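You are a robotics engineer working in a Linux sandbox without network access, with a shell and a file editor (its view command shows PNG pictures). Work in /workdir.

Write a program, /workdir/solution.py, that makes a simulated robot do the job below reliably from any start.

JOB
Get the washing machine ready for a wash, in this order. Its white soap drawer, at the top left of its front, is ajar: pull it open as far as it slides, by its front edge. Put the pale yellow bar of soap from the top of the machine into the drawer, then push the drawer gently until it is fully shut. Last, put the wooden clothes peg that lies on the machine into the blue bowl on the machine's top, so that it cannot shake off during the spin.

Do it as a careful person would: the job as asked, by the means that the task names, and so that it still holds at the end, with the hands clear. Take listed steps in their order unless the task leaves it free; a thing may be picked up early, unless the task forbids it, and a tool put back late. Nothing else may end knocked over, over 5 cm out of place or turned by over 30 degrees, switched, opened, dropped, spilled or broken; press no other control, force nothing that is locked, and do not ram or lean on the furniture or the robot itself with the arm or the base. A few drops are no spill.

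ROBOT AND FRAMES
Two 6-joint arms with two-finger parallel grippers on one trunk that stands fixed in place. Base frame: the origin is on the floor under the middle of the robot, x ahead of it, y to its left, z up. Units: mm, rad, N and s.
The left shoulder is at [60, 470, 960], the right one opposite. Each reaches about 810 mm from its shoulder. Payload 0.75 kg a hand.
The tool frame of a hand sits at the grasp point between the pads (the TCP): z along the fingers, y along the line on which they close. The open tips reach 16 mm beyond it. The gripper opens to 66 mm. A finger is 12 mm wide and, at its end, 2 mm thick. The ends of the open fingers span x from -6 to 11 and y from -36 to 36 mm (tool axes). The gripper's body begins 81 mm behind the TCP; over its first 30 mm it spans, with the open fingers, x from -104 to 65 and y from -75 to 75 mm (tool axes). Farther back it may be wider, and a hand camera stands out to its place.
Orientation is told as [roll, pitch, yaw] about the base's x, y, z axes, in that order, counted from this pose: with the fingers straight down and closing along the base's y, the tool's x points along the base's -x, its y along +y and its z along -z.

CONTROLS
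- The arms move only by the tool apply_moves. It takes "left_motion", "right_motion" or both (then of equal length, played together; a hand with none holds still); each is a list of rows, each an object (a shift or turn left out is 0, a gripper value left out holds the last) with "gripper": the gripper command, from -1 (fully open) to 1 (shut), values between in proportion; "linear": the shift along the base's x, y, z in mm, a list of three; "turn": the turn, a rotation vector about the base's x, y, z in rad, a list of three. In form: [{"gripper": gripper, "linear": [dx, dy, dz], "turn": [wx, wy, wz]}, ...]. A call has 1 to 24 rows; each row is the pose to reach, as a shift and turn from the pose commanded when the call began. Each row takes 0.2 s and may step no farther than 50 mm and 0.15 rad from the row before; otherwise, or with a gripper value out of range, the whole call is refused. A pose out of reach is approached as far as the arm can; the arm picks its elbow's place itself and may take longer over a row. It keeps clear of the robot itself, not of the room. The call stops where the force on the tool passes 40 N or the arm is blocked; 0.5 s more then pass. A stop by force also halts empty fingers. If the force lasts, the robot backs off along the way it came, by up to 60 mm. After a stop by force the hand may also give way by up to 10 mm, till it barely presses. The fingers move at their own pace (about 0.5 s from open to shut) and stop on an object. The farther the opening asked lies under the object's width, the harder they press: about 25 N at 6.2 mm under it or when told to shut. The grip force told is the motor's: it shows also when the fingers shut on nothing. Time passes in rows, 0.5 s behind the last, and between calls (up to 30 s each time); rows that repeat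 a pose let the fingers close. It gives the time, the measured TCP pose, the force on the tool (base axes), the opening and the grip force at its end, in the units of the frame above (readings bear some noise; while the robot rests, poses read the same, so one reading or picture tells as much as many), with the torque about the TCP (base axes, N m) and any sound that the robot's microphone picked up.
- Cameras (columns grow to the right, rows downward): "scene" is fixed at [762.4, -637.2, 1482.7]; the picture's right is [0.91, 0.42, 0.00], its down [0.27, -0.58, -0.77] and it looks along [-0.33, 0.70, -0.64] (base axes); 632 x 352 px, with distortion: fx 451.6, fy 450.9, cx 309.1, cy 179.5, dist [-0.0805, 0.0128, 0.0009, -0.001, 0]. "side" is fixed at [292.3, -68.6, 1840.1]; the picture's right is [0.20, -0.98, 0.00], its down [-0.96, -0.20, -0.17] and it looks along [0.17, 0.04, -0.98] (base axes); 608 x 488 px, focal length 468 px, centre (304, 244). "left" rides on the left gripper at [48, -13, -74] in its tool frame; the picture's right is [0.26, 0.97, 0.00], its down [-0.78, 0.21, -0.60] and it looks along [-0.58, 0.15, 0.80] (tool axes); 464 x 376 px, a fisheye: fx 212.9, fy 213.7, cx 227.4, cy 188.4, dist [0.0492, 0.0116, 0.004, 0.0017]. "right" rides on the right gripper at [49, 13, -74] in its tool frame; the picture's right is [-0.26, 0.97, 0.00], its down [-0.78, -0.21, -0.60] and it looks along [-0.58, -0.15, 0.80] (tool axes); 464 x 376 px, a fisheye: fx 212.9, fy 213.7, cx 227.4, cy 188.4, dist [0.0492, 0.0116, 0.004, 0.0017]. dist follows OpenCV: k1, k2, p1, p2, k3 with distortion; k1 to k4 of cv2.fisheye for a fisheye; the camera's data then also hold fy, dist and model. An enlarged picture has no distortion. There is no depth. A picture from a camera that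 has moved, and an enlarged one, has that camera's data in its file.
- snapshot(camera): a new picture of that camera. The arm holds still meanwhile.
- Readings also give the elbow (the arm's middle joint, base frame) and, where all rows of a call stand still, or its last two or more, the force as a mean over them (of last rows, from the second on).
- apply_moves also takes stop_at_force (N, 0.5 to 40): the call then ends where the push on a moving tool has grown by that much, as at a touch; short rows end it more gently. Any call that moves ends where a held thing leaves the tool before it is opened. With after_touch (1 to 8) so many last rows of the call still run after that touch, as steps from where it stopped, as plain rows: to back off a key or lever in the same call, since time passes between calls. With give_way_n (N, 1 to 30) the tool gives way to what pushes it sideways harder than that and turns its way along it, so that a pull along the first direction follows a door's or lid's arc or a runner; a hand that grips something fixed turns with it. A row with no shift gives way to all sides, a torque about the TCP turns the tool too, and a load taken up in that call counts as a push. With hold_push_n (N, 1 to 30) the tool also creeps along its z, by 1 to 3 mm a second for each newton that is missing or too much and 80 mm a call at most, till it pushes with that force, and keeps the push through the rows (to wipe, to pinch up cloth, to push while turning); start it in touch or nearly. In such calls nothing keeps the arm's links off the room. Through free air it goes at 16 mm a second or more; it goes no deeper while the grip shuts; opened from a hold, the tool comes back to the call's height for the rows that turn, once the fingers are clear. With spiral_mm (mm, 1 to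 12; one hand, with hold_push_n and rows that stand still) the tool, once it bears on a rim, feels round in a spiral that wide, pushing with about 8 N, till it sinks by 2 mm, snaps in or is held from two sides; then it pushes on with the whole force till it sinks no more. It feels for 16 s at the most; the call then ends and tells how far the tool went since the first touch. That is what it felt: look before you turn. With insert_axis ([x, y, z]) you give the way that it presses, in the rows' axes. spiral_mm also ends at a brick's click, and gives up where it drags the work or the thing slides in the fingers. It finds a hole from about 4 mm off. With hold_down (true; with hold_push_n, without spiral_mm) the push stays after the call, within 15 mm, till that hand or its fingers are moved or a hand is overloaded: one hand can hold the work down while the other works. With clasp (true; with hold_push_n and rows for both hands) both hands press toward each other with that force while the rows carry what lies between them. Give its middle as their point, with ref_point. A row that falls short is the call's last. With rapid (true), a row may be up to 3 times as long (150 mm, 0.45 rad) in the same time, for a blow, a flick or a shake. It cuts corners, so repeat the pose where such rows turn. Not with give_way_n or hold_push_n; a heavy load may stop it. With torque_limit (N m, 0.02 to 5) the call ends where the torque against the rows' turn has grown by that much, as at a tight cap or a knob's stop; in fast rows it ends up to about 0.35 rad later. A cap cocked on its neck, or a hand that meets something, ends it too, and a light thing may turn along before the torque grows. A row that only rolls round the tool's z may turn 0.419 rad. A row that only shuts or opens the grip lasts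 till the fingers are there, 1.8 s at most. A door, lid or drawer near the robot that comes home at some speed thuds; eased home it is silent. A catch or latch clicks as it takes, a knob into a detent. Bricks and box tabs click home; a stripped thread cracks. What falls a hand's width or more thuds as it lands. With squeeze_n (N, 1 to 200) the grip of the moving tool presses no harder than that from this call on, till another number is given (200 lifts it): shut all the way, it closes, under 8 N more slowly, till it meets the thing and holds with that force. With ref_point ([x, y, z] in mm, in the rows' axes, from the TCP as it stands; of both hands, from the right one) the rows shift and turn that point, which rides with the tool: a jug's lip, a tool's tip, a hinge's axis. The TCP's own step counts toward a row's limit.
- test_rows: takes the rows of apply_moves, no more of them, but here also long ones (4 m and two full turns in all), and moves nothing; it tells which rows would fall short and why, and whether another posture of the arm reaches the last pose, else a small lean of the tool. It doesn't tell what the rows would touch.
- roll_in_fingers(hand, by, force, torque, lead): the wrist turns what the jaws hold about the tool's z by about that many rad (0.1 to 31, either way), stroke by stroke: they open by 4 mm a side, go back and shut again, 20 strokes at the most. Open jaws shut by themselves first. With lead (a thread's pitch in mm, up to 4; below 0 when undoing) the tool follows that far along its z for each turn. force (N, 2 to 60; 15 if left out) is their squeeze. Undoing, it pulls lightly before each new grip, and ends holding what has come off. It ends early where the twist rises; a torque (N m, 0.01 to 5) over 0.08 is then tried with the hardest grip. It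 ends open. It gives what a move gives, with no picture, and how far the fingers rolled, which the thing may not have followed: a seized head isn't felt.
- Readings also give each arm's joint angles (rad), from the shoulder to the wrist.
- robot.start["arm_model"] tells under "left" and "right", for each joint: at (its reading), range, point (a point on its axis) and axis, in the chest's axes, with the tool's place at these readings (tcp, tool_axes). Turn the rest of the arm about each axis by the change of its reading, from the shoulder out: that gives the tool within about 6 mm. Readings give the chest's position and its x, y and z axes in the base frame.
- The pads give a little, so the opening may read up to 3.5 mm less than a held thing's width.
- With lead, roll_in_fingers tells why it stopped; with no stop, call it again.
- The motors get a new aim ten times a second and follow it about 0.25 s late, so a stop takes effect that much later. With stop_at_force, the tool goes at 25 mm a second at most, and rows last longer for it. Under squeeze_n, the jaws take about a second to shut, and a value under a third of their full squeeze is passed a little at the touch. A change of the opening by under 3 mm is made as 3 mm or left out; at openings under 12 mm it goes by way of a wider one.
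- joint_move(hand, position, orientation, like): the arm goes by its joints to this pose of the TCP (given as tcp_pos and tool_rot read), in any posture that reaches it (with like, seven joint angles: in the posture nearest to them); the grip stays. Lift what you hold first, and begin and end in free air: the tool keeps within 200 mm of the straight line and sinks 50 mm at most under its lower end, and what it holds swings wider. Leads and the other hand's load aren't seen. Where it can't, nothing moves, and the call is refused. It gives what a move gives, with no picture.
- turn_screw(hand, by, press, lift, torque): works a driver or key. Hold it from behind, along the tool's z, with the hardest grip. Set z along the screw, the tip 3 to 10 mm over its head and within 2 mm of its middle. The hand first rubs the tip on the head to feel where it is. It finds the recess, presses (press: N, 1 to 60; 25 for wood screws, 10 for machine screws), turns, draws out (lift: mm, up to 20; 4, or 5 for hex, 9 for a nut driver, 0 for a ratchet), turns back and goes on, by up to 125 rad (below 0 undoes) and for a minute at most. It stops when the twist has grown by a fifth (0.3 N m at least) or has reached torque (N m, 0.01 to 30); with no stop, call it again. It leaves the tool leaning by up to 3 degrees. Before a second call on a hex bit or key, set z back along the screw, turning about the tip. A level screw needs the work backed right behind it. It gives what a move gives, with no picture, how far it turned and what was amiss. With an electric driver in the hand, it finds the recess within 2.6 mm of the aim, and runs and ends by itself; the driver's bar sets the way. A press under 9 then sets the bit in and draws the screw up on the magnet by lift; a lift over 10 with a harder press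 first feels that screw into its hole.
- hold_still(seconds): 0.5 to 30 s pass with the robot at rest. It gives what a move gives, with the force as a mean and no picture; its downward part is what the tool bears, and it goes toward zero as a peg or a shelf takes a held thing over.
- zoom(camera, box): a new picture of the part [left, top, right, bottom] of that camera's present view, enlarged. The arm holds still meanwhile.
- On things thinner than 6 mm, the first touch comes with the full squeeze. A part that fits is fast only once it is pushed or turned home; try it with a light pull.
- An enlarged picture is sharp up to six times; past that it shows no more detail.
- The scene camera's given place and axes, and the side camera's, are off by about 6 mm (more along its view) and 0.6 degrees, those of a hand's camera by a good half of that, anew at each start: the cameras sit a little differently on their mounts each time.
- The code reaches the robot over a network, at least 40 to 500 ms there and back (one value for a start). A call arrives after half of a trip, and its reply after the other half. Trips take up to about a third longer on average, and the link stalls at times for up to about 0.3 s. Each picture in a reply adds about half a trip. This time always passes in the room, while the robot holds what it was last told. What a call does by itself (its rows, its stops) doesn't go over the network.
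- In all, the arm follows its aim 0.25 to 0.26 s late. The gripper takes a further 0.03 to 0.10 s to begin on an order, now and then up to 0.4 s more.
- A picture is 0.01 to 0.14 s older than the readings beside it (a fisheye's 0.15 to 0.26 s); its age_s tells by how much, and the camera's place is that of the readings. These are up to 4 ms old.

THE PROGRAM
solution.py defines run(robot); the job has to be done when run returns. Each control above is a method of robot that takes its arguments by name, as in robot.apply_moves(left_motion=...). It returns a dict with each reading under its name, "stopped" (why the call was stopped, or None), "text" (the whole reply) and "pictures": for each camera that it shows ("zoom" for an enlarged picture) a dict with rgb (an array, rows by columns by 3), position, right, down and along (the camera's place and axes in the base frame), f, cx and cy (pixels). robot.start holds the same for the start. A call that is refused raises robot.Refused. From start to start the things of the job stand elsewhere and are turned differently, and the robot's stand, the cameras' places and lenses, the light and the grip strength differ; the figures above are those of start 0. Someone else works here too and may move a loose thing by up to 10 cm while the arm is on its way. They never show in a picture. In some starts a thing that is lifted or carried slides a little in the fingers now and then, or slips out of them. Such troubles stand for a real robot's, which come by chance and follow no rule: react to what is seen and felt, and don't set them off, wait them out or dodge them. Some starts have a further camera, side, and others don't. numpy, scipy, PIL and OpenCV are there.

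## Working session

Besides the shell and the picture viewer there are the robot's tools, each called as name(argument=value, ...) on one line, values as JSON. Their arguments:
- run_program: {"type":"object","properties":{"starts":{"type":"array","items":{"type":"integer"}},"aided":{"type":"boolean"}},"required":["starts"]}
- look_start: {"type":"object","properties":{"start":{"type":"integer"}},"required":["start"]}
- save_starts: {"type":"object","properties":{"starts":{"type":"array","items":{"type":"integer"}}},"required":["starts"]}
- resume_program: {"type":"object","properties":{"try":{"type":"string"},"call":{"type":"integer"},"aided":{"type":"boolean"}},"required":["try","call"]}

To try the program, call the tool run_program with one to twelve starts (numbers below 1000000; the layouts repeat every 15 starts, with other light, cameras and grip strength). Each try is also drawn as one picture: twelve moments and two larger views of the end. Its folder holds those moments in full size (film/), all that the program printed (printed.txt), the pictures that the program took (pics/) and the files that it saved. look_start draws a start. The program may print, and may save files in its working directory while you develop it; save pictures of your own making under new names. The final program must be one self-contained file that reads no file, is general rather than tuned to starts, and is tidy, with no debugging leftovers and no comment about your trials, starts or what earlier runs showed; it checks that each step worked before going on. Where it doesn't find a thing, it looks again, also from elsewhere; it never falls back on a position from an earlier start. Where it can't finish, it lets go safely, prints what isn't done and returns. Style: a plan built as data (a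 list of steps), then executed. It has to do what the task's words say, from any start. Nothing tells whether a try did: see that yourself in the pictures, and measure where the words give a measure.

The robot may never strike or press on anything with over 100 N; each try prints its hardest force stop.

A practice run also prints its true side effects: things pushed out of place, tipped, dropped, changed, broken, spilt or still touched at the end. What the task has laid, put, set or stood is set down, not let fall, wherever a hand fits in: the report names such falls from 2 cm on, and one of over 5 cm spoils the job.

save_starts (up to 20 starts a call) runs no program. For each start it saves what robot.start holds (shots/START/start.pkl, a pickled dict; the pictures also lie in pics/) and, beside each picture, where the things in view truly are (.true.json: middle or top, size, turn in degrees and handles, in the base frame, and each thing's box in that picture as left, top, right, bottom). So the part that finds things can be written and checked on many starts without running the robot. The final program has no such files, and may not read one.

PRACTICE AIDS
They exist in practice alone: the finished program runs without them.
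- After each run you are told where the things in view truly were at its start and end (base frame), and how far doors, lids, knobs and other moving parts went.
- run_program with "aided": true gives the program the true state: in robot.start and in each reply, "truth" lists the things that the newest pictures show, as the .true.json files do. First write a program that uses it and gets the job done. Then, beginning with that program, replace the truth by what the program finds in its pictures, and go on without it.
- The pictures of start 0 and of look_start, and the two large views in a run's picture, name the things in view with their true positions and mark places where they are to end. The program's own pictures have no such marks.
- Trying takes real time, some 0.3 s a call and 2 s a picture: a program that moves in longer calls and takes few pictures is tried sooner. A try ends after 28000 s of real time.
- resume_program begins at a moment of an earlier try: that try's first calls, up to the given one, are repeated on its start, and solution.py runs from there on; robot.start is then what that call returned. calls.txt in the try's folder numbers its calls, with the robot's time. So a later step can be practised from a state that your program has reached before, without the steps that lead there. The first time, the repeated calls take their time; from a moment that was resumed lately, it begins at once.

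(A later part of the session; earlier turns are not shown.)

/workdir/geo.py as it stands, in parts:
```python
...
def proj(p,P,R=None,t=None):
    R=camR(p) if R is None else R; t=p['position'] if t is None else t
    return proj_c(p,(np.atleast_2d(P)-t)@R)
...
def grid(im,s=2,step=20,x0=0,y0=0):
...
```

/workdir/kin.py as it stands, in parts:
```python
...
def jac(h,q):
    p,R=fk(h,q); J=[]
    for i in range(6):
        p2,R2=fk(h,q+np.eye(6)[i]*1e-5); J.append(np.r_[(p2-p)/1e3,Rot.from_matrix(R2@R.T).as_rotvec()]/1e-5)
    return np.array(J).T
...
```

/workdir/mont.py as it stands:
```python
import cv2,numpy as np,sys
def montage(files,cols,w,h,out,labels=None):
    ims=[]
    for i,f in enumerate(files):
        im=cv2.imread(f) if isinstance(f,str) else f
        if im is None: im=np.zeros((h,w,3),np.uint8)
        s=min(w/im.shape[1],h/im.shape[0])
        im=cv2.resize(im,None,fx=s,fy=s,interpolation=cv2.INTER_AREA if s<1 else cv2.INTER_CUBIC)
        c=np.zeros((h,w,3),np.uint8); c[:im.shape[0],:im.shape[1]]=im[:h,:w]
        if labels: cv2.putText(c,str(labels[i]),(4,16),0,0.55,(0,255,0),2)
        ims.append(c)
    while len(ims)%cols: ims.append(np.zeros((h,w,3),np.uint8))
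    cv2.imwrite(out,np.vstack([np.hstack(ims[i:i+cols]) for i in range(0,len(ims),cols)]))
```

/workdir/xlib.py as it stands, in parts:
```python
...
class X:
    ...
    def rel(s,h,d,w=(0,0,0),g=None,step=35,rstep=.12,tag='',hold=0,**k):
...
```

```bash
cd /workdir
mkdir -p src; cat > src/a_head.py <<'EOF'
"""Get a washing machine ready: open the soap drawer, put the soap in, shut it, put the peg in the bowl.

Work is planned in the machine's frame: its origin lies on the floor under the front left corner of
the top, x points into the machine, y to the left and z up. Poses are 4 x 4 matrices, lengths are mm.
"""
from collections import namedtuple
from itertools import product

import cv2
import numpy as np
from scipy.ndimage import map_coordinates
from scipy.spatial.transform import Rotation

# ---------------------------------------------------------------- shapes

Box = namedtuple("Box", "low high rounding slides")
TOP, WIDTH, DEPTH = 850.0, 595.0, 580.0
TRAVEL = 200.0
SLAB = Box((0, -WIDTH, 825), (DEPTH, 0, TOP), 4, False)
PANEL = Box((-2, -213, 727), (16.5, -2.5, 821), 4, True)
LIP = Box((-27.5, -167.5, 740), (-1, -47.5, 762), 1, True)
TRAY = Box((16.5, -197.5, 735), (230, -24, 812), 0, True)
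BODY = Box((16, 1 - WIDTH, 10), (DEPTH, -1, 825), 3, False)
FASCIA = Box((0, 1 - WIDTH, 727), (20, -215, 822), 0, False)
DIAL = Box((-15, -320, 750), (5, -265, 802), 0, False)
PORTHOLE = Box((-40, -520, 200), (16, -75, 660), 0, False)
TRAY_FLOOR = 739.0
SOAP_BAY = (-110.3, -26.3)
SOAP = (70.0, 50.0, 35.0)
PEG = (72.0, 12.0, 10.0)
BOWL_RADIUS, BOWL_HEIGHT = 70.0, 53.0
IRON_HEIGHT = 155.0

# Straight edges of a finger in the tool frame, y counted from its tip: start, end, outward direction.
FINGER_EDGES = (((-2.8, 0.4, 11.5), (-22.6, 5.8, -45), (-1, 0, 0)),
                ((1.5, 0, 16), (5.7, 0, 16), (0, 0, 1)),
                ((9.5, 4.4, 11), (17, 18.9, -25), (1, 0.3, 0)))
TIP = np.array([3.6, 0, 16])
WIDEST = 66.0


class Trouble(Exception):
    """A step cannot go on as planned."""


# ---------------------------------------------------------------- poses

def pose(rotation=np.eye(3), position=(0, 0, 0)):
    rotation, position = np.asarray(rotation, float), np.asarray(position, float)
    out = np.zeros(np.broadcast_shapes(rotation.shape[:-2], position.shape[:-1]) + (4, 4))
    out[..., :3, :3], out[..., :3, 3], out[..., 3, 3] = rotation, position, 1
    return out


def shift(x=0, y=0, z=0):
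    return pose(position=np.stack(np.broadcast_arrays(x, y, z), -1))


def spin(axis, angle):
    """Turn(s) about the axis "x", "y" or "z"."""
    i, j = {"x": (1, 2), "y": (2, 0), "z": (0, 1)}[axis]
    out = np.tile(np.eye(4), np.shape(angle) + (1, 1))
    out[..., i, i] = out[..., j, j] = np.cos(angle)
    out[..., j, i], out[..., i, j] = np.sin(angle), -np.sin(angle)
    return out


def twist(vector):
    """The pose made of a shift and a rotation vector."""
    return pose(Rotation.from_rotvec(vector[3:6]).as_matrix(), vector[:3])


def inverse(frame):
    back = frame[..., :3, :3].swapaxes(-1, -2)
    return pose(back, -(back @ frame[..., :3, 3:])[..., 0])


def carry(frame, points):
    """Points given in a frame, as seen from outside it."""
    return np.atleast_2d(points) @ frame[..., :3, :3].swapaxes(-1, -2) + frame[..., None, :3, 3]


def turn_between(start, end):
    return Rotation.from_matrix(end[:3, :3] @ start[:3, :3].T).as_rotvec()


def length(vectors):
    return np.linalg.norm(vectors, axis=-1)


def unit(vectors):
    return vectors / (length(vectors)[..., None] + 1e-9)


def combinations(*values):
    """One flat array for each argument, together covering all their combinations."""
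    return [grid.ravel() for grid in np.meshgrid(*values, indexing="ij")]


def corners(low, high):
    return np.array(list(product(*zip(low, high))), float)


DOWN = pose(np.diag([-1.0, 1.0, -1.0]))


EOF
cat > src/c_view.py <<'EOF'
# ---------------------------------------------------------------- pictures

def sample(image, pixels):
    return map_coordinates(image, [pixels[..., 1], pixels[..., 0]], order=1, mode="nearest")


def picture_pose(picture):
    left, _, right = np.linalg.svd(np.array([picture[axis] for axis in ("right", "down", "along")], float).T)
    return pose(left @ right, picture["position"])


class View:
    """A picture, the pose of its camera and a mask of the pixels that show the robot or nothing."""

    def __init__(self, picture, frame):
        self.frame = frame
        self.rgb = picture["rgb"].astype(np.float32)
        self.model, self.dist = picture.get("model"), picture.get("dist")
        self.focal = np.array([picture["f"], picture.get("fy", picture["f"])], float)
        self.centre = np.array([picture["cx"], picture["cy"]], float)
        self.blind = np.ones(self.rgb.shape[:2], np.uint8)
        self.blind[2:-2, 2:-2] = 0
        if self.model == "fisheye":
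            rows, columns = np.indices(self.blind.shape)
            self.blind[np.hypot(columns - self.centre[0], rows - self.centre[1]) > 1.07 * self.focal[0]] = 1

    @property
    def eye(self):
        return self.frame[:3, 3]

    def project(self, points):
        """Pixels of points; those out of the lens's range land far outside the picture."""
        x, y, z = np.moveaxis((points - self.eye) @ self.frame[:3, :3], -1, 0)
        radius = np.hypot(x, y) + 1e-9
        angle = np.arctan2(radius, z)
        if self.model == "fisheye":
            capped = np.minimum(angle, 1.4)
            gain = angle * np.polyval([*self.dist[::-1], 1], capped ** 2)
        else:
            gain = np.tan(np.minimum(angle, 1.4))
            if self.model:
                gain *= np.polyval([self.dist[4], self.dist[1], self.dist[0], 1], np.minimum(gain, 1) ** 2)
        return np.stack([x, y], -1) * (gain / radius)[..., None] * self.focal + self.centre

    def on_plane(self, pixels, height):
        """Where the rays through these pixels meet a level plane."""
        flat = (np.atleast_2d(pixels) - self.centre) / self.focal
        angles = np.linspace(0, 1.35, 200)
        rays = np.stack([np.sin(angles), 0 * angles, np.cos(angles)], 1)
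        radii = (self.project(carry(self.frame, rays))[:, 0] - self.centre[0]) / self.focal[0]
        angle = np.interp(length(flat), radii, angles)
        rays = np.c_[unit(flat) * np.sin(angle)[:, None], np.cos(angle)] @ self.frame[:3, :3].T
        return self.eye + rays * ((height - self.eye[2]) / np.minimum(rays[:, 2], -1e-3))[:, None]

    def cover(self, points, margin=0):
        """Mask of the pixels that a convex body with these corners covers."""
        mask = np.zeros_like(self.blind)
        hull = cv2.convexHull(np.round(self.project(points) * 8).astype(np.int32))
        cv2.fillConvexPoly(mask, hull, 1, shift=3)
        if margin:
            cv2.polylines(mask, [hull], True, 1, 2 * margin, shift=3)
        return mask

    def sees(self, points):
        return sample(self.blind, self.project(points)) == 0

    def normals(self, points, tangents, outward):
        """Pixels of edge points, the edge's outward normals there, and pixels per mm along them."""
        pixels = self.project(points)
        along = unit(self.project(points + 0.2 * tangents) - pixels)
        normals = along[..., ::-1] * (1, -1)
        scale = ((self.project(points + 0.2 * outward) - pixels) * normals).sum(-1) / 0.2
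        return pixels, normals * np.sign(scale)[..., None], abs(scale)

    def colours(self):
        """Red, green and blue as shares of the colour of the machine's white top."""
        x, y = combinations(np.arange(10, 400, 12), -np.arange(10, WIDTH, 12))
        points = np.stack([x, y, np.full(x.shape, TOP)], 1)
        pixels = np.round(self.project(points[self.sees(points)])).astype(int)
        seen = self.rgb[pixels[:, 1], pixels[:, 0]] if len(pixels) > 30 else self.rgb[self.blind == 0]
        white = np.median(seen[seen.min(1) >= np.percentile(seen.min(1), 50)], 0)
        return np.moveaxis(cv2.GaussianBlur(self.rgb / np.maximum(white, 20), (0, 0), 0.7), -1, 0)


Fit = namedtuple("Fit", "frame slide found visible spread")


def find_edges(view, image, pixels, normals, reach, contrast):
    """Offsets along the normals to where the image falls most steeply, and a weight for each."""
    window = 2 * int(np.clip(reach // 4, 1, 6))
    steps = np.arange(-reach - window / 2, reach + window / 2 + 0.1, 0.5)
    lines = pixels[:, None] + steps[:, None] * normals[:, None]
    sums = np.pad(np.cumsum(sample(image, lines), 1), ((0, 0), (1, 0)))
    blind = np.pad(np.cumsum(sample(view.blind, lines), 1), ((0, 0), (1, 0)))
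    at = np.arange(window, len(steps) - window)
    fall = (sums[:, at] - sums[:, at - window] - sums[:, at + window + 1] + sums[:, at + 1]) / window
    fall[blind[:, at + window + 1] > blind[:, at - window]] = 0
    best = (fall * np.exp(-0.5 * (steps[at] / reach) ** 2)).argmax(1)
    inner = np.clip(best, 1, len(at) - 2)
    before, peak, after = (fall[np.arange(len(best)), inner + i] for i in (-1, 0, 1))
    offsets = steps[at][inner] + np.clip(0.25 * (before - after) / np.minimum(before - 2 * peak + after, -1e-6), -0.5, 0.5)
    good = (best == inner) & (peak > contrast) & (before > 0) & (after > 0)
    return offsets, good * np.minimum(peak / (3 * contrast), 1)


def align(view, image, outline, frame, pivot, spread, reaches, contrast=0.06):
    """Move a body from its expected pose until its outline lies on the edges of a bright area in the image.

    outline(eye, slide) gives edge points, tangents, outward normals and which points slide, in the body's frame.
    spread is the expected error: shift and turn in the pivot's axes, then the slide.
    """
    change, prior = np.zeros(7), np.diag(np.asarray(spread, float) ** -2)
    for reach in reaches:
        placed = pivot @ twist(change) @ inverse(pivot) @ frame
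        points, tangents, outward, slides = outline(carry(inverse(placed), view.eye)[0], change[6])
        points, turn = carry(placed, points), placed[:3, :3].T
        pixels, normals, scale = view.normals(points, tangents @ turn, outward @ turn)
        offsets, weights = find_edges(view, image, pixels, normals, reach, contrast)
        push = outward @ turn @ pivot[:3, :3]
        lever = carry(inverse(pivot), points) - change[:3]
        slopes = np.c_[push, np.cross(lever, push), -outward[:, 0] * slides] * scale[:, None]
        step, tolerance = np.zeros(7), max(0.6, reach / 5)
        for _ in range(5):
            trust = weights / (1 + ((offsets - slopes @ step) / tolerance) ** 2) / (3 * tolerance) ** 2
            information = slopes.T @ (slopes * trust[:, None]) + prior
            step = np.linalg.solve(information, slopes.T @ (trust * offsets) - prior @ change)
        change += step
    found = (weights > 0) & (abs(offsets - slopes @ step) < 1.3)
    visible = sample(view.blind, pixels) == 0
    count = lambda chosen: np.array([chosen.sum(), (chosen & (slides > 0)).sum()])
    return Fit(pivot @ twist(change) @ inverse(pivot) @ frame, change[6], count(found), count(visible),
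               np.sqrt(np.diag(np.linalg.inv(information))))


def box_outline(low, high, rounding, eye, density=0.025):
    """Points, tangents and outward normals of a rounded box's silhouette."""
    low, high = np.add(low, rounding), np.subtract(high, rounding)
    parts = [np.zeros((0, 9))]
    for a, side_b, side_c in product(range(3), (-1, 1), (-1, 1)):
        b, c = (a + 1) % 3, (a + 2) % 3
        point, sides = np.zeros(3), np.zeros(3)
        sides[[b, c]] = side_b, side_c
        point[[b, c]] = np.where(sides > 0, high, low)[[b, c]]
        facing = sides * (eye - point) > 0
        if facing[b] == facing[c]:
            continue
        tangent = np.eye(3)[a]
        normal = unit(np.cross(tangent, point - eye))
        normal *= np.sign(normal @ sides)
        point[a] = low[a] + 2
        while point[a] < high[a] - 1:
            parts.append(np.r_[point + rounding * normal, tangent, normal][None])
            point[a] += max(2, density * length(point - eye))
    return np.split(np.vstack(parts), 3, axis=1)


def slid(box, drawer):
    """Low and high corner of a part of the machine with the drawer so far open."""
    offset = (drawer * box.slides, 0, 0)
    return np.subtract(box.low, offset), np.subtract(box.high, offset)


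def ray_hits(eye, targets, low, high):
    """How far along each ray from the eye a box begins; the target lies at 1."""
    rays = targets - eye
    rays[abs(rays) < 1e-9] = 1e-9
    a, b = (low - eye) / rays, (high - eye) / rays
    enter, leave = np.minimum(a, b).max(1), np.maximum(a, b).min(1)
    return np.where((leave > enter) & (leave > 0), enter, np.inf)


def machine_outline(eye, drawer):
    """The machine's edges that stand out against the room or against the drawer's shaded inside."""
    boxes = (SLAB, PANEL, LIP, TRAY, BODY, FASCIA, DIAL, PORTHOLE)
    parts = []
    for own, box in enumerate(boxes[:5]):
        points, tangents, outward = box_outline(*slid(box, drawer), box.rounding, eye, 0.1 if box is BODY else 0.025)
        beyond = points + outward * 0.012 * length(points - eye)[:, None]
        behind, before = (np.array([ray_hits(eye, targets, *slid(other, drawer)) for other in boxes])
                          for targets in (beyond, points - 0.3 * outward))
        behind[own] = before[own] = np.inf
        distance = behind.min(0)
        height = eye[2] + (beyond[:, 2] - eye[2]) * np.minimum(distance, 100)
        shaded = (behind.argmin(0) == boxes.index(TRAY)) & (height > TRAY.high[2] - 0.1) & (distance > 1)
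        keep = (before.min(0) > 1) & (np.isinf(distance) | shaded) & (points[:, 0] < DEPTH - 20)
        if box is BODY:
            keep &= abs(tangents[:, 2]) > 0.5
        moves = box.slides & (box is not TRAY)
        parts.append(np.c_[points, tangents, outward, np.full(len(points), moves)][keep])
    parts = np.vstack(parts)
    return parts[:, :3], parts[:, 3:6], parts[:, 6:9], parts[:, 9]


def finger_slices(opening):
    """Convex pieces that make up the two fingers, as corner points in the tool frame."""
    # Back from the tip: z, far and near x, inner and outer y.
    sections = ((16, -1.2, 8.5, 0, 2.3), (-10, -10.5, 14, 2.4, 13), (-35, -19, 19, 4.8, 23),
                (-46, -23, 32, 5.8, 25), (-60, -28, 32, 7.2, 25), (-85, -28, 20, 7.2, 42))
    rings = [corners((far, inner, z), (near, outer, z))[::2] + (0, opening / 2, 0)
             for z, far, near, inner, outer in sections]
    return [np.vstack([a + (b - a) * share for share in (0, 0.5, 1)]) * (1, side, 1)
            for side in (-1, 1) for a, b in zip(rings, rings[1:])]


def mount_error(view, red):
    """How far a hand's camera sits from its given place, from the outline of the open fingers.

    The view's frame is the camera's given pose in the tool frame.
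    """
    edges = []
    for side, (start, end, outward) in product((-1, 1), FINGER_EDGES):
        start, end = (np.add(point, (0, WIDEST / 2, 0)) * (1, side, 1) for point in (start, end))
        for point in np.linspace(start, end, 3 + int(length(end - start) / 5)):
            edges.append([point, unit(end - start), np.multiply(outward, (1, side, 1))])
    points, tangents, outward = np.moveaxis(np.array(edges), 1, 0)
    normals = view.normals(points, tangents, outward)[1]
    best = np.zeros(3)
    for step, span, gap in ((1.0, 10, 2.5), (0.25, 6, 1.0)):
        steps = step * np.arange(-span, span + 1)
        errors = best + np.stack(combinations(steps, steps, steps), 1)
        pixels = view.project(points - errors[:, None])
        outside, inside = sample(red, pixels + gap * normals), sample(red, pixels - gap * normals)
        scale = sample(red, pixels + 3 * normals) + sample(red, pixels - 3 * normals) + 10
        best = errors[np.clip((outside - inside) / scale, -0.2, 0.3 if gap > 1 else 1).sum(1).argmax()]
    return best


EOF
cat > tp.py <<'EOF'
# offline helpers
import pickle,json,glob,time,sys
exec(''.join(open(f).read() for f in sorted(glob.glob('/workdir/src/[a-y]_*.py'))))
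from mont import montage
import geo,trk
np.set_printoptions(suppress=True,precision=1,linewidth=220)
def MF(s): return pose(*trk.MF(s))
def reading(st,h): return pose(Rotation.from_euler('xyz',st[h+'_tool_rot']).as_matrix(),st[h+'_tcp_pos'])@DOWN
def draw(view,P,col,im=None,z=2):
    if im is None:
        im=cv2.resize(np.ascontiguousarray(view.rgb.astype(np.uint8)[:,:,::-1]),None,fx=z,fy=z,interpolation=cv2.INTER_CUBIC); im[cv2.resize(view.blind,None,fx=z,fy=z)>0]//=2
    for p in view.project(P): cv2.circle(im,(int(np.clip((p[0]+.5)*z,-99,9999)),int(np.clip((p[1]+.5)*z,-99,9999))),2,col,-1)
    return im
EOF
cat > t1.py <<'EOF'
exec(open('tp.py').read())
ims=[];lab=[];out=[]
for s in (2,5,9):
    L=pickle.load(open(f'runs/009_start{s}/log.pkl','rb')); M=MF(s)
    for h in ('left','right'):
        S=[(st,P[h]) for w,st,P in L if w==('snap',h)]
        mount=inverse(reading(S[0][0],h))@picture_pose(S[0][1])
        for k in (1,3,len(S)):
            err=mount_error(View(S[0][1],mount),cv2.GaussianBlur(np.mean([p['rgb'][...,0] for _,p in S[:k]],0).astype(np.float32),(0,0),.8)); print(s,h,k,err)
        mount=shift(*err)@mount
        for st,p in S:
            tool=inverse(M)@reading(st,h); v=View(p,tool@mount)
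            for f in finger_slices(st[h+'_opening']): v.blind|=v.cover(carry(tool,f),4)
            t0=time.time(); F=align(v,v.colours().min(0),lambda e,d:machine_outline(e,40+d),np.eye(4),shift(*tool[:3,3]),[6,6,6,.06,.06,.06,1],(40,30,20,12,8,5,3,3))
            true=inverse(F.frame)@tool; v.frame=true@mount; w=turn_between(tool,true)
            q=np.delete(st[h+'_joint angles'],2)
            print('  ',np.round(q,1),'dp',true[:3,3]-tool[:3,3],'dw',np.degrees(w),'tool',np.degrees(w@tool[:3,:3]),F.found,F.visible,F.spread[:3],np.degrees(F.spread[3:6]))
            out.append((s,h,q,M[:3,:3]@(true[:3,3]-tool[:3,3]),M[:3,:3]@w,F))
            if s==5: ims.append(draw(v,machine_outline(v.eye,40)[0],(0,255,0)))
pickle.dump([(a,b,c,d,e,tuple(f)) for a,b,c,d,e,f in out],open('corr.pkl','wb'))
montage(ims[::2][:12],4,480,390,'view/a.png')
EOF
python t1.py
```

```text
2 left 1 [-2.8  3.5  2.2]
2 left 3 [-2.8  3.5  2.2]
2 left 12 [-2.8  3.5  2. ]
   [ 0.6  0.2  1.8  0.   0.3 -0.4] dp [-1.7 -2.3 -1.2] dw [-0.1 -1.8 -3.7] tool [ 1.3 -2.2  3.2] [33  1] [39  1] [2.9 4.7 5.4] [1.  0.9 0.6]
   [ 0.9  0.6  1.1  0.   0.8 -0.4] dp [ 0.   0.  -0.1] dw [ 0.2 -3.9 -1.6] tool [-2.3 -1.6  3.1] [16  0] [30  0] [6.  6.  5.8] [0.9 1.4 3.2]
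   [ 0.6  0.5  1.3  0.   0.7 -0.6] dp [-0.1 -7.9 -3. ] dw [-0.3 -0.9 -1.3] tool [ 0.  -1.1  1.2] [52  0] [73  0] [4.2 2.9 5.4] [1.  1.4 0.4]
   [ 0.9  0.3  1.5  0.   0.7 -0.7] dp [ 1.6 -0.1  2.4] dw [-0.6 -1.5 -0.1] tool [-1.3 -0.7  0.5] [21  4] [35  4] [4.1 6.  4.9] [0.7 1.2 0.5]
   [0.9 0.7 0.7 0.  1.5 0.5] dp [-3.2 -2.6 -6.8] dw [ 0.9 -5.2  0. ] tool [-2.7 -4.4  1. ] [113  52] [124  54] [1.4 4.3 1.8] [0.5 0.4 0.3]
   [ 1.   0.6  0.9 -0.   1.4 -0.4] dp [-0.9 -0.1  1.7] dw [ 0.1 -2.9 -0.4] tool [-2.7 -0.6  0.9] [40 12] [55 12] [3.8 5.9 4.4] [0.7 1.1 0.5]
   [ 0.9  0.4  1.2 -0.   1.4  0.5] dp [-0.5 -4.2 -4.8] dw [ 0.6 -4.6 -0.6] tool [-2.  -3.9  1.5] [96 46] [105  47] [2.5 4.2 3.3] [0.7 0.7 0.4]
   [ 0.6  0.2  1.7 -0.   0.6 -0.1] dp [ 3.5 -2.1  2. ] dw [-0.7 -0.5 -2.3] tool [ 1.6 -1.   1.7] [25  1] [36  6] [3.8 4.8 5.5] [1.4 1.6 0.9]
   [0.7 0.7 0.7 0.  1.2 0.7] dp [ 0.  -0.4 -1.2] dw [ 0.5 -3.3  1.4] tool [-0.8 -3.5  0.1] [36  0] [46  0] [6.  5.4 4.1] [0.8 1.3 1. ]
   [0.8 0.4 1.2 0.  1.4 0.9] dp [-4.6 -4.5 -3.6] dw [ 1.2 -5.7 -0.7] tool [-0.6 -5.7  1.2] [122  51] [127  51] [2.3 3.  3.7] [0.6 0.4 0.3]
   [0.5 0.8 0.7 0.  1.  0.9] dp [ 0. -0. -0.] dw [-0.  -0.4  1.3] tool [-0.3 -1.  -0.9] [45  0] [52  0] [6.  5.4 5.9] [1.6 3.3 1.1]
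   [ 1.   0.5  1.1  0.   1.5 -0.2] dp [-1.  -6.3 -5.4] dw [ 0.3 -4.8  0.2] tool [-4.6 -1.5  0.3] [125  33] [149  35] [1.6 3.2 2.6] [0.4 0.3 0.2]
2 right 1 [-0.5  2.8  3.5]
2 right 3 [ 2.   5.5 -2.5]
2 right 12 [ 2.   5.5 -2.5]
   [ 0.6  0.9  0.7  0.   0.8 -0.2] dp [-0.   0.1  0.2] dw [ 0.4 -2.3  1.1] tool [ 0.4 -2.  -1.4] [41  0] [42  0] [6.  5.9 5.7] [1.1 1.5 3.1]
   [ 1.   0.5  1.4  0.   0.4 -0.3] dp [-9.3  1.7 -2.4] dw [ 1.2 -2.5  2. ] tool [ 0.3 -2.4 -2.4] [121  48] [131  48] [2.8 4.  2.7] [0.8 0.3 0.6]
   [0.9 0.4 1.4 0.  1.4 0.8] dp [ 1.9  1.2 -1.5] dw [ 0.6 -2.4  3.5] tool [-0.5 -2.4 -3.6] [35 18] [36 18] [2.7 5.5 3.9] [0.7 0.5 0.4]
   [0.9 0.5 1.1 0.  1.1 0. ] dp [-9.   1.4 -3.4] dw [ 1.2 -2.4  1.5] tool [ 0.4 -2.4 -1.9] [114  48] [117  48] [3.1 5.1 4. ] [0.9 0.4 0.5]
   [ 0.8 -0.1  2.1  0.   0.4 -0.6] dp [-3.7  1.3 -4.2] dw [ 1.1 -2.1  2.4] tool [ 0.6 -2.4 -2.4] [87 34] [90 35] [4.3 5.6 4. ] [0.7 0.4 0.6]
   [ 0.5  0.7  0.8 -0.   1.2  0.2] dp [-0.   0.2  0. ] dw [ 0.6 -0.9  0.5] tool [-0.6 -1.  -0.4] [30  0] [31  0] [6.  5.4 3. ] [0.7 2.  1.8]
   [ 0.7  0.   1.7 -0.   0.9  0.4] dp [-4.5 -0.2 -0.9] dw [ 0.6 -2.2  1.6] tool [-0.9 -1.9 -1.8] [86 22] [95 27] [2.3 5.2 2.5] [0.6 0.5 0.4]
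   [ 0.9  0.7  0.6 -0.   1.7  0.4] dp [-7.   1.9 -3.6] dw [ 1.  -2.5  1. ] tool [-0.  -2.7 -1.1] [100  49] [114  50] [2.  4.8 1.5] [0.5 0.3 0.4]
   [0.7 0.7 1.  0.  0.6 0.5] dp [-0.   0.1  0.3] dw [ 0.5 -2.3  1.2] tool [-1.1 -1.8 -1.6] [42  0] [42  0] [6.  5.9 5.7] [1.2 1.7 3. ]
   [ 0.8  0.2  1.7 -0.   0.5  0.6] dp [-5.9 -0.8 -0.7] dw [ 1.5 -2.   2.3] tool [-2.5 -1.3 -1.9] [89 25] [95 26] [3.3 5.7 4.6] [0.9 0.4 0.5]
   [0.8 0.4 1.2 0.  1.5 0.3] dp [-3.   0.9 -3.3] dw [ 1.1 -1.9  1.4] tool [-0.2 -2.2 -1.4] [56 15] [70 25] [2.2 4.9 2.1] [0.6 0.5 0.3]
   [0.7 0.4 1.2 0.  1.  0. ] dp [-7.8  1.3 -3.1] dw [ 0.2 -2.4  1.3] tool [ 0.7 -1.9 -1.8] [100  37] [124  55] [1.2 4.8 1.7] [0.5 0.3 0.3]
5 left 1 [-2.5  0.5  2.2]
5 left 3 [-2.8  0.5  2.5]
5 left 11 [-2.8  0.5  2.5]
   [ 0.6  0.2  1.8 -0.   0.3 -0.4] dp [ 0.8  0.8 -0.1] dw [ 0.8  0.  -0. ] tool [-0.3  0.6  0.5] [24  0] [32  1] [4.5 4.8 5.9] [1.4 1.8 0.6]
   [ 0.9  0.5  1.1 -0.   0.8 -0.4] dp [ 0.  -0.   0.1] dw [-0.2 -2.  -0.7] tool [-1.2 -1.   1.5] [13  0] [33  0] [6.  6.  5.9] [1.1 1.6 3.3]
   [ 0.6  0.5  1.3 -0.   0.7 -0.6] dp [ 0.  -0.1  0.3] dw [-1.2  0.1 -0.8] tool [ 0.8 -1.2 -0.1] [22  2] [36  2] [4.6 3.9 5.7] [0.8 1.5 0.5]
   [ 0.9  0.3  1.5  0.   0.7 -0.6] dp [-1.7 -0.1  2.1] dw [ 0.4  0.7 -0.9] tool [1.  0.1 0.5] [33 12] [52 13] [4.6 6.  4.8] [0.7 1.5 0.5]
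   [0.9 0.7 0.7 0.  1.5 0.5] dp [-4.6 -1.8 -2.4] dw [-0.9 -0.6 -1.5] tool [ 0.9 -0.8  1.4] [116  57] [123  58] [1.7 3.4 2.1] [0.6 0.5 0.3]
   [ 1.   0.6  0.9 -0.   1.4 -0.4] dp [-4.  -0.4  1.4] dw [-1.7  0.5 -1.6] tool [ 1.1 -1.7  1.2] [57 21] [70 21] [3.1 5.9 4. ] [0.6 0.6 0.4]
   [ 0.9  0.4  1.2 -0.   1.4  0.5] dp [-3.8 -0.7 -1.6] dw [-1.3  0.  -0.9] tool [ 1.4 -0.4  0.7] [82 38] [100  39] [2.4 3.1 4. ] [0.6 0.6 0.3]
   [ 0.6  0.2  1.7 -0.   0.6 -0.1] dp [1.4 0.1 2.1] dw [-0.8  0.7 -0.7] tool [ 1.3  0.  -0. ] [20  1] [33 12] [4.3 6.  5.6] [1.4 1.6 0.7]
   [ 0.7  0.7  0.7 -0.   1.2  0.7] dp [-1.4  0.1  0.5] dw [-0.9 -0.3 -1.1] tool [1.3 0.  0.7] [52  0] [58  0] [3.3 4.6 4. ] [0.7 0.8 0.4]
   [ 0.8  0.4  1.2 -0.   1.4  0.9] dp [-6.6  0.1 -1.1] dw [-1.  -0.  -1.2] tool [1.1 0.1 1.1] [117  39] [125  40] [3.4 2.5 4.5] [0.6 0.8 0.3]
   [ 0.5  0.8  0.7 -0.   1.   0.9] dp [0.  0.9 0.6] dw [-0.6 -0.9 -0.5] tool [ 1.1 -0.4  0.3] [54  0] [54  0] [6.  4.3 5.8] [1.4 2.2 0.3]
5 right 1 [-0.5 -1.   4.2]
5 right 3 [-0.5 -1.   4.5]
5 right 12 [-0.5 -1.   4.2]
   [ 0.9  0.4  1.4  0.   0.7 -0.3] dp [-4.  -1.1 -0.7] dw [-0.3  0.5 -0.8] tool [0.1 0.6 0.7] [122  59] [125  60] [2.3 4.6 3. ] [0.9 0.4 0.5]
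   [ 0.7  0.4  1.1 -0.   1.5 -0.9] dp [-4.6  0.1 -0.2] dw [0.8 1.5 0.8] tool [-1.6 -0.8 -0.7] [101  52] [107  58] [2.8 5.  5.1] [0.9 0.5 0.4]
   [ 0.8  0.3  1.3 -0.   1.1  0.1] dp [-3.6 -1.3 -2.5] dw [ 0.6  1.3 -0.1] tool [-1.2  0.7  0.6] [114  52] [118  53] [1.9 4.8 2.7] [0.7 0.3 0.3]
   [ 1.   0.2  1.7 -0.   0.7  0.9] dp [-3.3 -0.1 -3. ] dw [-0.4  1.  -0.8] tool [0.5 0.6 1. ] [102  44] [110  45] [3.2 3.8 2.7] [0.5 0.3 0.5]
   [0.7 0.4 1.4 0.  0.7 0.4] dp [-0.2 -0.  -0.1] dw [-0.1  1.2 -0.5] tool [0.2 1.  0.8] [46  0] [48  0] [5.7 5.9 5.8] [1.1 0.7 1. ]
   [0.7 0.4 1.4 0.  0.8 0.6] dp [-2.1  0.  -0.6] dw [ 0.1  1.5 -0.2] tool [-0.1  1.3  0.8] [59  0] [60  0] [2.8 5.9 5.5] [1.  0.5 0.5]
   [0.7 0.3 1.6 0.  0.4 0.2] dp [-1.   0.  -0.5] dw [-0.2  1.5 -0.2] tool [-0.1  1.3  0.7] [61  0] [70  0] [4.2 5.9 3.1] [0.7 0.4 0.8]
   [ 0.9  0.3  1.5  0.   0.6 -0.3] dp [-3.8 -0.   0. ] dw [-0.3  0.9 -0.7] tool [-0.2  0.8  0.9] [107  45] [112  47] [2.7 5.2 4. ] [0.9 0.4 0.4]
   [ 0.8  0.2  1.6  0.   1.1 -0.1] dp [-3.8  1.2 -2.6] dw [ 0.5  2.  -0.1] tool [-1.7  0.9  0.6] [85 24] [89 26] [4.1 5.5 4.2] [0.8 0.5 0.7]
   [ 0.6  0.6  1.1 -0.   1.  -0.6] dp [-2.8  0.5  0.1] dw [0.4 1.1 0.2] tool [-1.1  0.1  0.3] [54  7] [57  8] [2.6 5.9 5.6] [1.  0.5 0.6]
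   [ 0.6  0.5  1.1 -0.   1.3  0. ] dp [-2.2 -0.8 -0.7] dw [0.9 1.7 0.5] tool [-1.7  1.   0.1] [84 11] [96 16] [1.8 5.4 1.7] [0.6 0.3 0.3]
   [ 0.6  0.7  0.7 -0.   1.3 -0.6] dp [-3.5  0.4 -0.2] dw [0.3 1.1 0.7] tool [-1.3  0.  -0.2] [72 15] [78 21] [2.4 5.8 5.4] [1.  0.4 0.4]
9 left 1 [ 1.8  0.2 -1.2]
9 left 3 [ 1.8  0.2 -1.2]
9 left 5 [ 1.8  0.2 -1.2]
   [ 0.6  0.2  1.8 -0.   0.3 -0.4] dp [-0.5  0.   3.8] dw [-2.8  2.7 -0.5] tool [ 3.1 -0.4 -2.4] [39 17] [57 28] [3.9 6.  5. ] [1.2 1.4 0.5]
   [ 0.9  0.5  1.1 -0.   0.8 -0.4] dp [-3.3  1.9  0.9] dw [-1.1  0.6  1.4] tool [-0.1 -0.5 -1.8] [30  7] [56  7] [3.1 5.6 4.8] [0.8 1.1 0.8]
   [ 0.6  0.5  1.3 -0.   0.7 -0.6] dp [-0.4 -0.6  1. ] dw [-1.4  1.2  1.2] tool [ 0.7 -0.2 -2. ] [16  0] [32  1] [3.6 5.7 5.8] [0.9 1.1 0.9]
   [ 0.9  0.3  1.5 -0.   0.7 -0.6] dp [-3.4  0.4 -0.8] dw [2.9 1.4 0.6] tool [ 1.2  3.  -0.2] [57 22] [70 22] [3.3 6.  4.2] [0.5 0.7 0.6]
   [ 0.9  0.7  0.7 -0.   1.5  0.5] dp [-3.9  4.1 -0.4] dw [2.7 0.4 0.1] tool [-2.3  1.5  0.2] [95 51] [110  52] [2.8 3.1 3.7] [0.8 0.6 0.4]
9 right 1 [ 0.8 -1.5  1. ]
9 right 3 [ 0.8 -1.5  1.2]
9 right 12 [ 0.8 -1.5  1.2]
   [ 0.5  0.3  1.5 -0.   0.7 -0.5] dp [-2.8 -0.7 -0.7] dw [-1.8 -0.5  0.1] tool [ 0.9  1.1 -1.2] [65 15] [67 15] [2.3 5.6 5.5] [0.9 0.4 0.4]
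   [ 0.7 -0.   2.  -0.   0.3 -0.2] dp [-7.4 -0.3 -4.3] dw [-1.2 -0.8  0.4] tool [ 0.6  0.4 -1.3] [116  46] [119  47] [3.1 4.9 3.9] [0.8 0.3 0.5]
   [ 0.9  0.7  0.9 -0.   0.7  0.4] dp [-0.  -1.2 -0.7] dw [-1.4  0.  -0.1] tool [ 1.   0.7 -0.6] [43  0] [44  0] [6.  5.4 5.8] [1.7 3.  1.8]
   [ 0.8  0.2  1.7 -0.   0.6 -0.2] dp [-7.4 -0.2 -3.4] dw [-1.7 -1.2 -0.2] tool [ 1.6  0.8 -1.1] [110  50] [116  53] [2.7 4.7 3.5] [0.9 0.4 0.5]
   [0.9 0.2 1.7 0.  0.6 0.4] dp [-6.1 -0.3 -4.7] dw [-1.5 -1.3 -0.3] tool [ 1.7 -0.5 -0.9] [127  52] [131  54] [3.2 4.4 3.1] [0.8 0.4 0.5]
   [ 0.6  0.8  0.7 -0.   1.3 -0.4] dp [-2.9 -0.5 -0.9] dw [-2.1 -0.8 -1. ] tool [2.  1.4 0.1] [84 15] [86 17] [1.5 5.6 4.8] [1.2 0.4 0.4]
   [0.7 0.  1.7 0.  1.2 0.7] dp [-0.1 -2.1 -3.9] dw [-2.  -1.1 -0.4] tool [ 2.  -1.1 -0.3] [91 43] [98 43] [1.6 5.2 1.9] [0.5 0.5 0.4]
   [ 0.9 -0.2  2.1 -0.   0.5 -0.3] dp [-5.7 -0.2 -5.2] dw [-1.1 -0.8  0.2] tool [ 0.6  0.6 -1.1] [104  42] [105  42] [3.9 5.4 3.8] [0.7 0.4 0.6]
   [ 0.7  0.7  0.8  0.   1.3 -0.2] dp [-1.8 -0.7 -0.7] dw [-2.  -0.8 -1.1] tool [2.2 1.  0.3] [93 20] [94 20] [1.9 5.5 4.7] [1.2 0.4 0.4]
   [1.  0.3 1.7 0.  0.3 1. ] dp [-6.9 -0.6 -6.3] dw [-1.  -1.   0.4] tool [ 0.6 -0.4 -1.3] [108  49] [118  50] [3.6 3.8 2.9] [0.8 0.5 0.6]
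   [0.9 0.5 1.1 0.  1.1 0. ] dp [-6.3  0.6 -1.9] dw [-2.2 -1.8 -1.1] tool [ 2.9  0.6 -0.2] [108  50] [111  51] [2.2 3.7 3.2] [0.7 0.4 0.4]
   [ 0.8 -0.1  2.1 -0.   0.4 -0.6] dp [-5.3  0.2 -6.1] dw [-1.1 -0.7  0.5] tool [ 0.3  0.7 -1.2] [107  46] [109  46] [3.8 5.3 3.3] [0.7 0.4 0.6]
```

View /workdir/view/a.png

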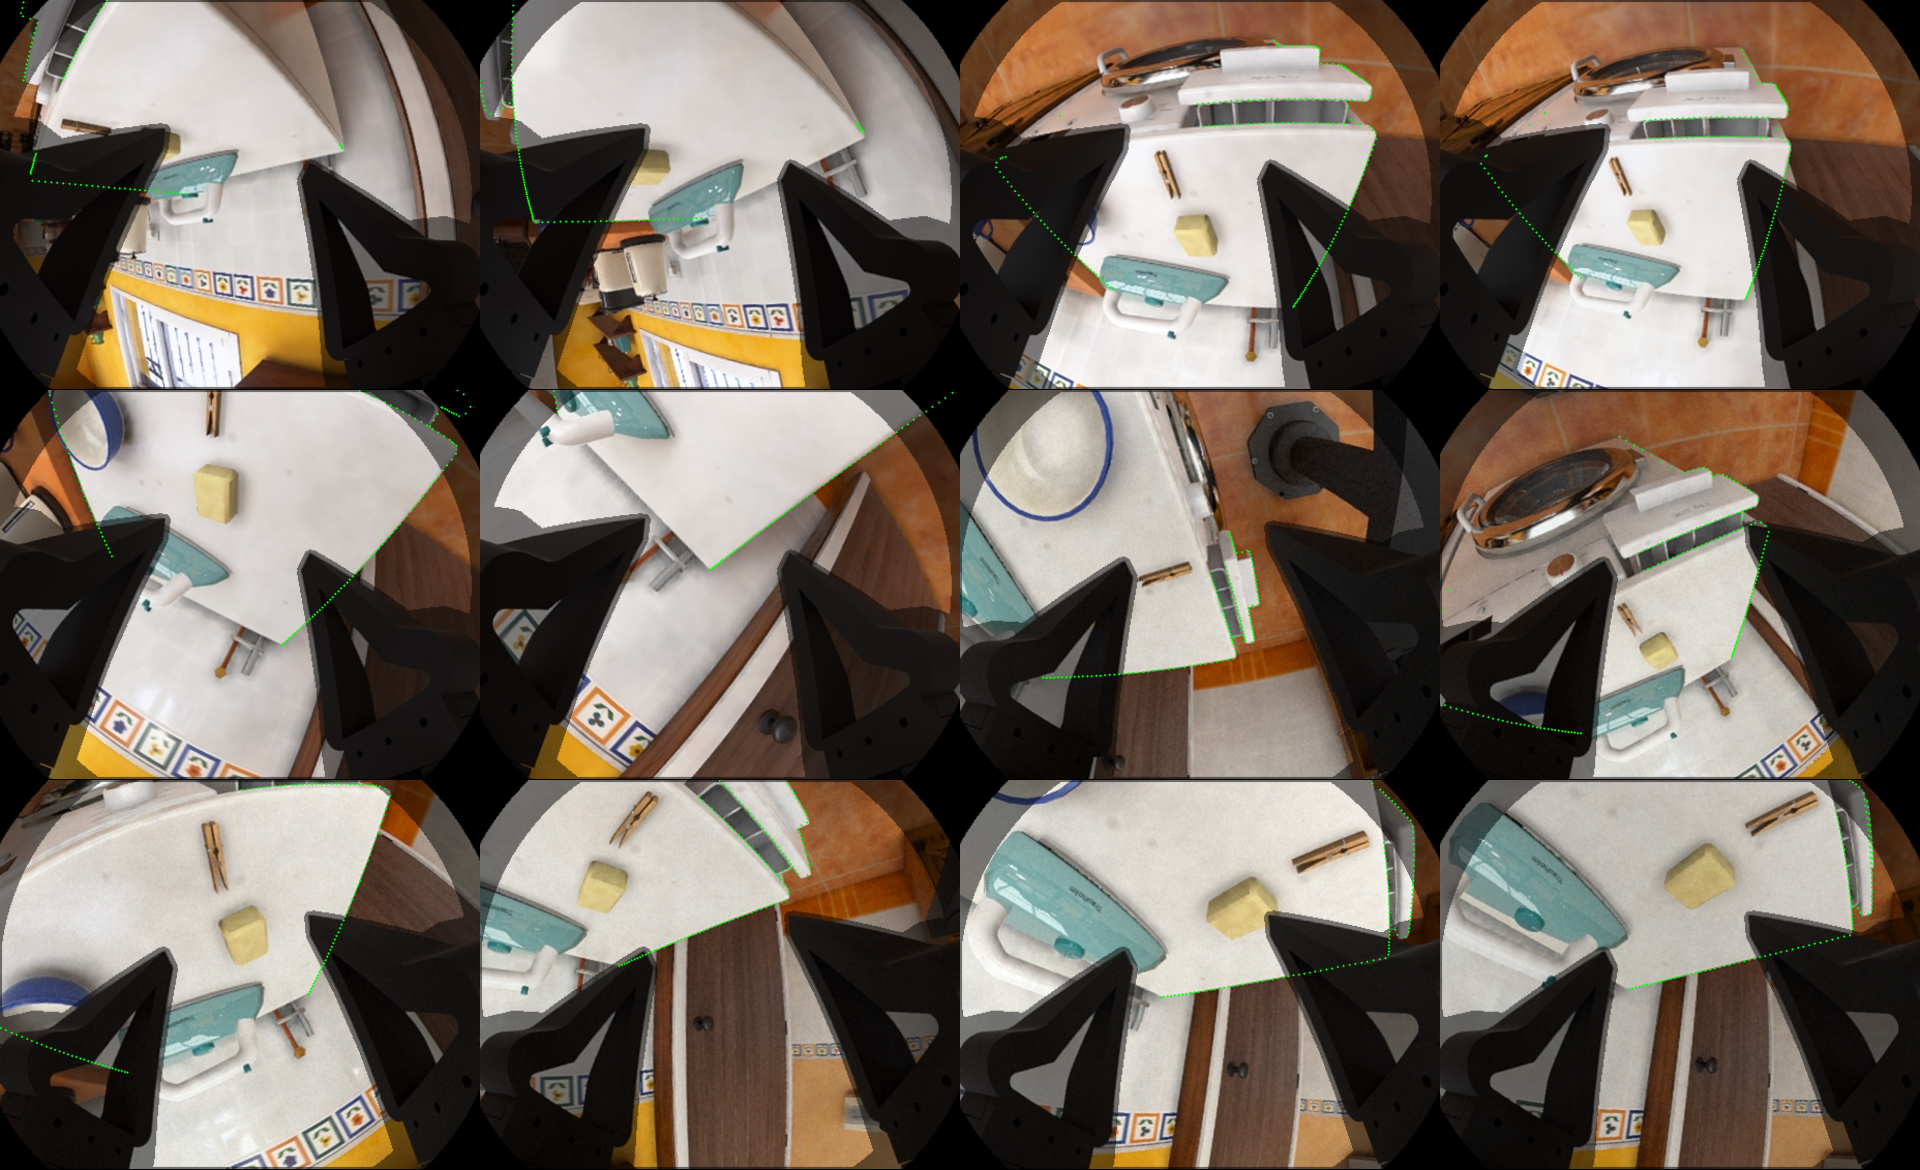

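```bash
cd /workdir; sed -i 's/> 1.07 \* self.focal/> 1.16 * self.focal/' src/c_view.py
python - <<'EOF'
s=open('/workdir/src/c_view.py').read()
s=s.replace("""               np.sqrt(np.diag(np.linalg.inv(information))))""","""               change, information - prior)""").replace('"frame slide found visible spread"','"frame slide found visible change information"')
open('/workdir/src/c_view.py','w').write(s)
EOF
cat > t1.py <<'EOF'
exec(open('tp.py').read())
import kin
out={}
for s in (2,5,9):
    L=pickle.load(open(f'runs/009_start{s}/log.pkl','rb')); M=MF(s)
    for h in ('left','right'):
        S=[(st,P[h]) for w,st,P in L if w==('snap',h)]
        mount=inverse(reading(S[0][0],h))@picture_pose(S[0][1])
        err=mount_error(View(S[0][1],mount),cv2.GaussianBlur(np.mean([p['rgb'][...,0] for _,p in S],0).astype(np.float32),(0,0),.8))
        mount=shift(*err)@mount; rows=[]
        for st,p in S:
            tool=inverse(M)@reading(st,h); v=View(p,tool@mount)
            for f in finger_slices(st[h+'_opening']): v.blind|=v.cover(carry(tool,f),4)
            sp=np.array([8,8,8,.06,.06,.06,.01])
            F=align(v,v.colours().min(0),lambda e,d:machine_outline(e,40+d),np.eye(4),shift(*tool[:3,3]),sp,(40,30,20,12,8,5,3,3,3))
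            I=F.information[:6,:6]*4; b=-(F.information+np.diag(sp**-2))[:6,:6]@F.change[:6]*4
            q=np.delete(st[h+'_joint angles'],2); J=kin.jac(h,q); J[:3]*=1e3
            if F.found[0]>.6*F.visible[0]: rows.append((I,b,J,tool,q))
        out[s,h]=rows
pickle.dump(out,open('corr.pkl','wb'))
EOF
python t1.py; cat > t2.py <<'EOF'
exec(open('tp.py').read())
out=pickle.load(open('corr.pkl','rb'))
def bd(R): return np.kron(np.eye(2),R)
models={'none':lambda J,T,q:np.zeros((6,1)),
 'base':lambda J,T,q:np.diag([5,5,5,.04,.04,.04]),
 'tool':lambda J,T,q:bd(T[:3,:3])@np.diag([5,5,5,.04,.04,.04]),
 'both':lambda J,T,q:np.c_[bd(T[:3,:3])@np.diag([3,3,3,.03,.03,.03]),np.diag([4,4,4,.03,.03,.03])],
 'joint':lambda J,T,q:np.c_[J*.03,np.eye(6)[:,:3]*5],
 'joint+tool':lambda J,T,q:np.c_[J*.03,np.eye(6)[:,:3]*5,bd(T[:3,:3])[:,:3]*5],
 'jrot':lambda J,T,q:np.c_[J*.03*np.array([0,0,0,1,1,1])[:,None],np.eye(6)[:,:3]*4,bd(T[:3,:3])[:,:3]*3]}
Nz=np.diag(np.array([1.5,1.5,1.5,.006,.006,.006])**2)
for name,H in models.items():
    o=[];pr=[]
    for key,rows in out.items():
        W=[np.linalg.inv(np.eye(6)+I@Nz) for I,*_ in rows]; rr=[(w@I,w@b,H(J,T,q)) for w,(I,b,J,T,q) in zip(W,rows)]; c=[]
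        for k in range(len(rr)):
            n=rr[0][2].shape[1]; A=np.eye(n); B=np.zeros(n)
            for j,(I,b,h) in enumerate(rr):
                if j!=k: A+=h.T@I@h; B+=h.T@b
            th=np.linalg.solve(A,B); I,b,h=rr[k]; g=b-I@h@th; c.append(g@np.linalg.pinv(I+np.diag([1e-3]*3+[10]*3))@g)
        o.append(np.mean(c)); pr.append(th)
    print(name,np.array(o))
    if name in('joint+tool','jrot'): print(np.array(pr))
EOF
python t2.py
```

```text
none [103.7  82.1  23.8  24.3  49.2  44.1]
base [22.5 10.1 14.3  7.7 25.  10.2]
tool [52.6 12.5 15.5 15.  44.3 21.1]
both [15.9  8.4 14.1  6.6 59.9 11.6]
joint [10.3  6.6 10.3  4.  30.   6.1]
joint+tool [10.5  6.4 10.9  4.  31.6  6.7]
[[ 0.9 -0.  -0.1 -2.8 -1.1  0.9 -2.1 -0.8 -0.6 -0.1  0.1  0.6]
 [ 0.5 -0.1 -0.  -0.7 -1.  -0.4 -0.9 -1.1 -1.4 -0.   0.7 -0.2]
 [-0.3  0.  -0.2  0.6 -0.1 -1.1 -1.3  0.2  0.5  0.4 -0.4  0.9]
 [-0.4 -0.2  0.3  1.1  0.1 -0.5 -0.6 -0.3  0.  -0.2  0.2  0.2]
 [-0.  -0.4  0.3 -0.5  0.8  0.4 -0.2 -0.  -0.2 -0.5 -0.2  0.2]
 [ 0.3 -0.   0.5 -1.5 -0.3  0.9 -1.   0.2 -0.1 -0.1  0.1 -0.3]]
jrot [11.   7.6 11.5  4.2 30.6  8.8]
[[ 1.1 -0.4 -0.4 -2.9 -0.5  1.2 -1.8 -2.2 -0.5 -1.1  0.1  0.3]
 [ 0.8 -0.4 -0.4 -0.7 -0.4 -0.1 -1.6 -0.2 -0.8 -1.   1.4 -0.1]
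 [-0.5 -0.1 -0.1  0.6 -0.1 -1.2 -0.8  0.1  1.   0.6 -0.4  1. ]
 [-0.8  0.1  0.1  1.2  0.1 -1.  -0.9 -1.  -0.3 -0.2  0.2  0.4]
 [-0.4  0.3  0.3 -0.3  0.2 -0.1 -0.6  0.7 -0.1  0.1 -0.4 -0.4]
 [-0.1  0.1  0.1 -1.4  0.   0.5 -1.3  0.  -1.3 -0.2  0.1 -0.6]]
```

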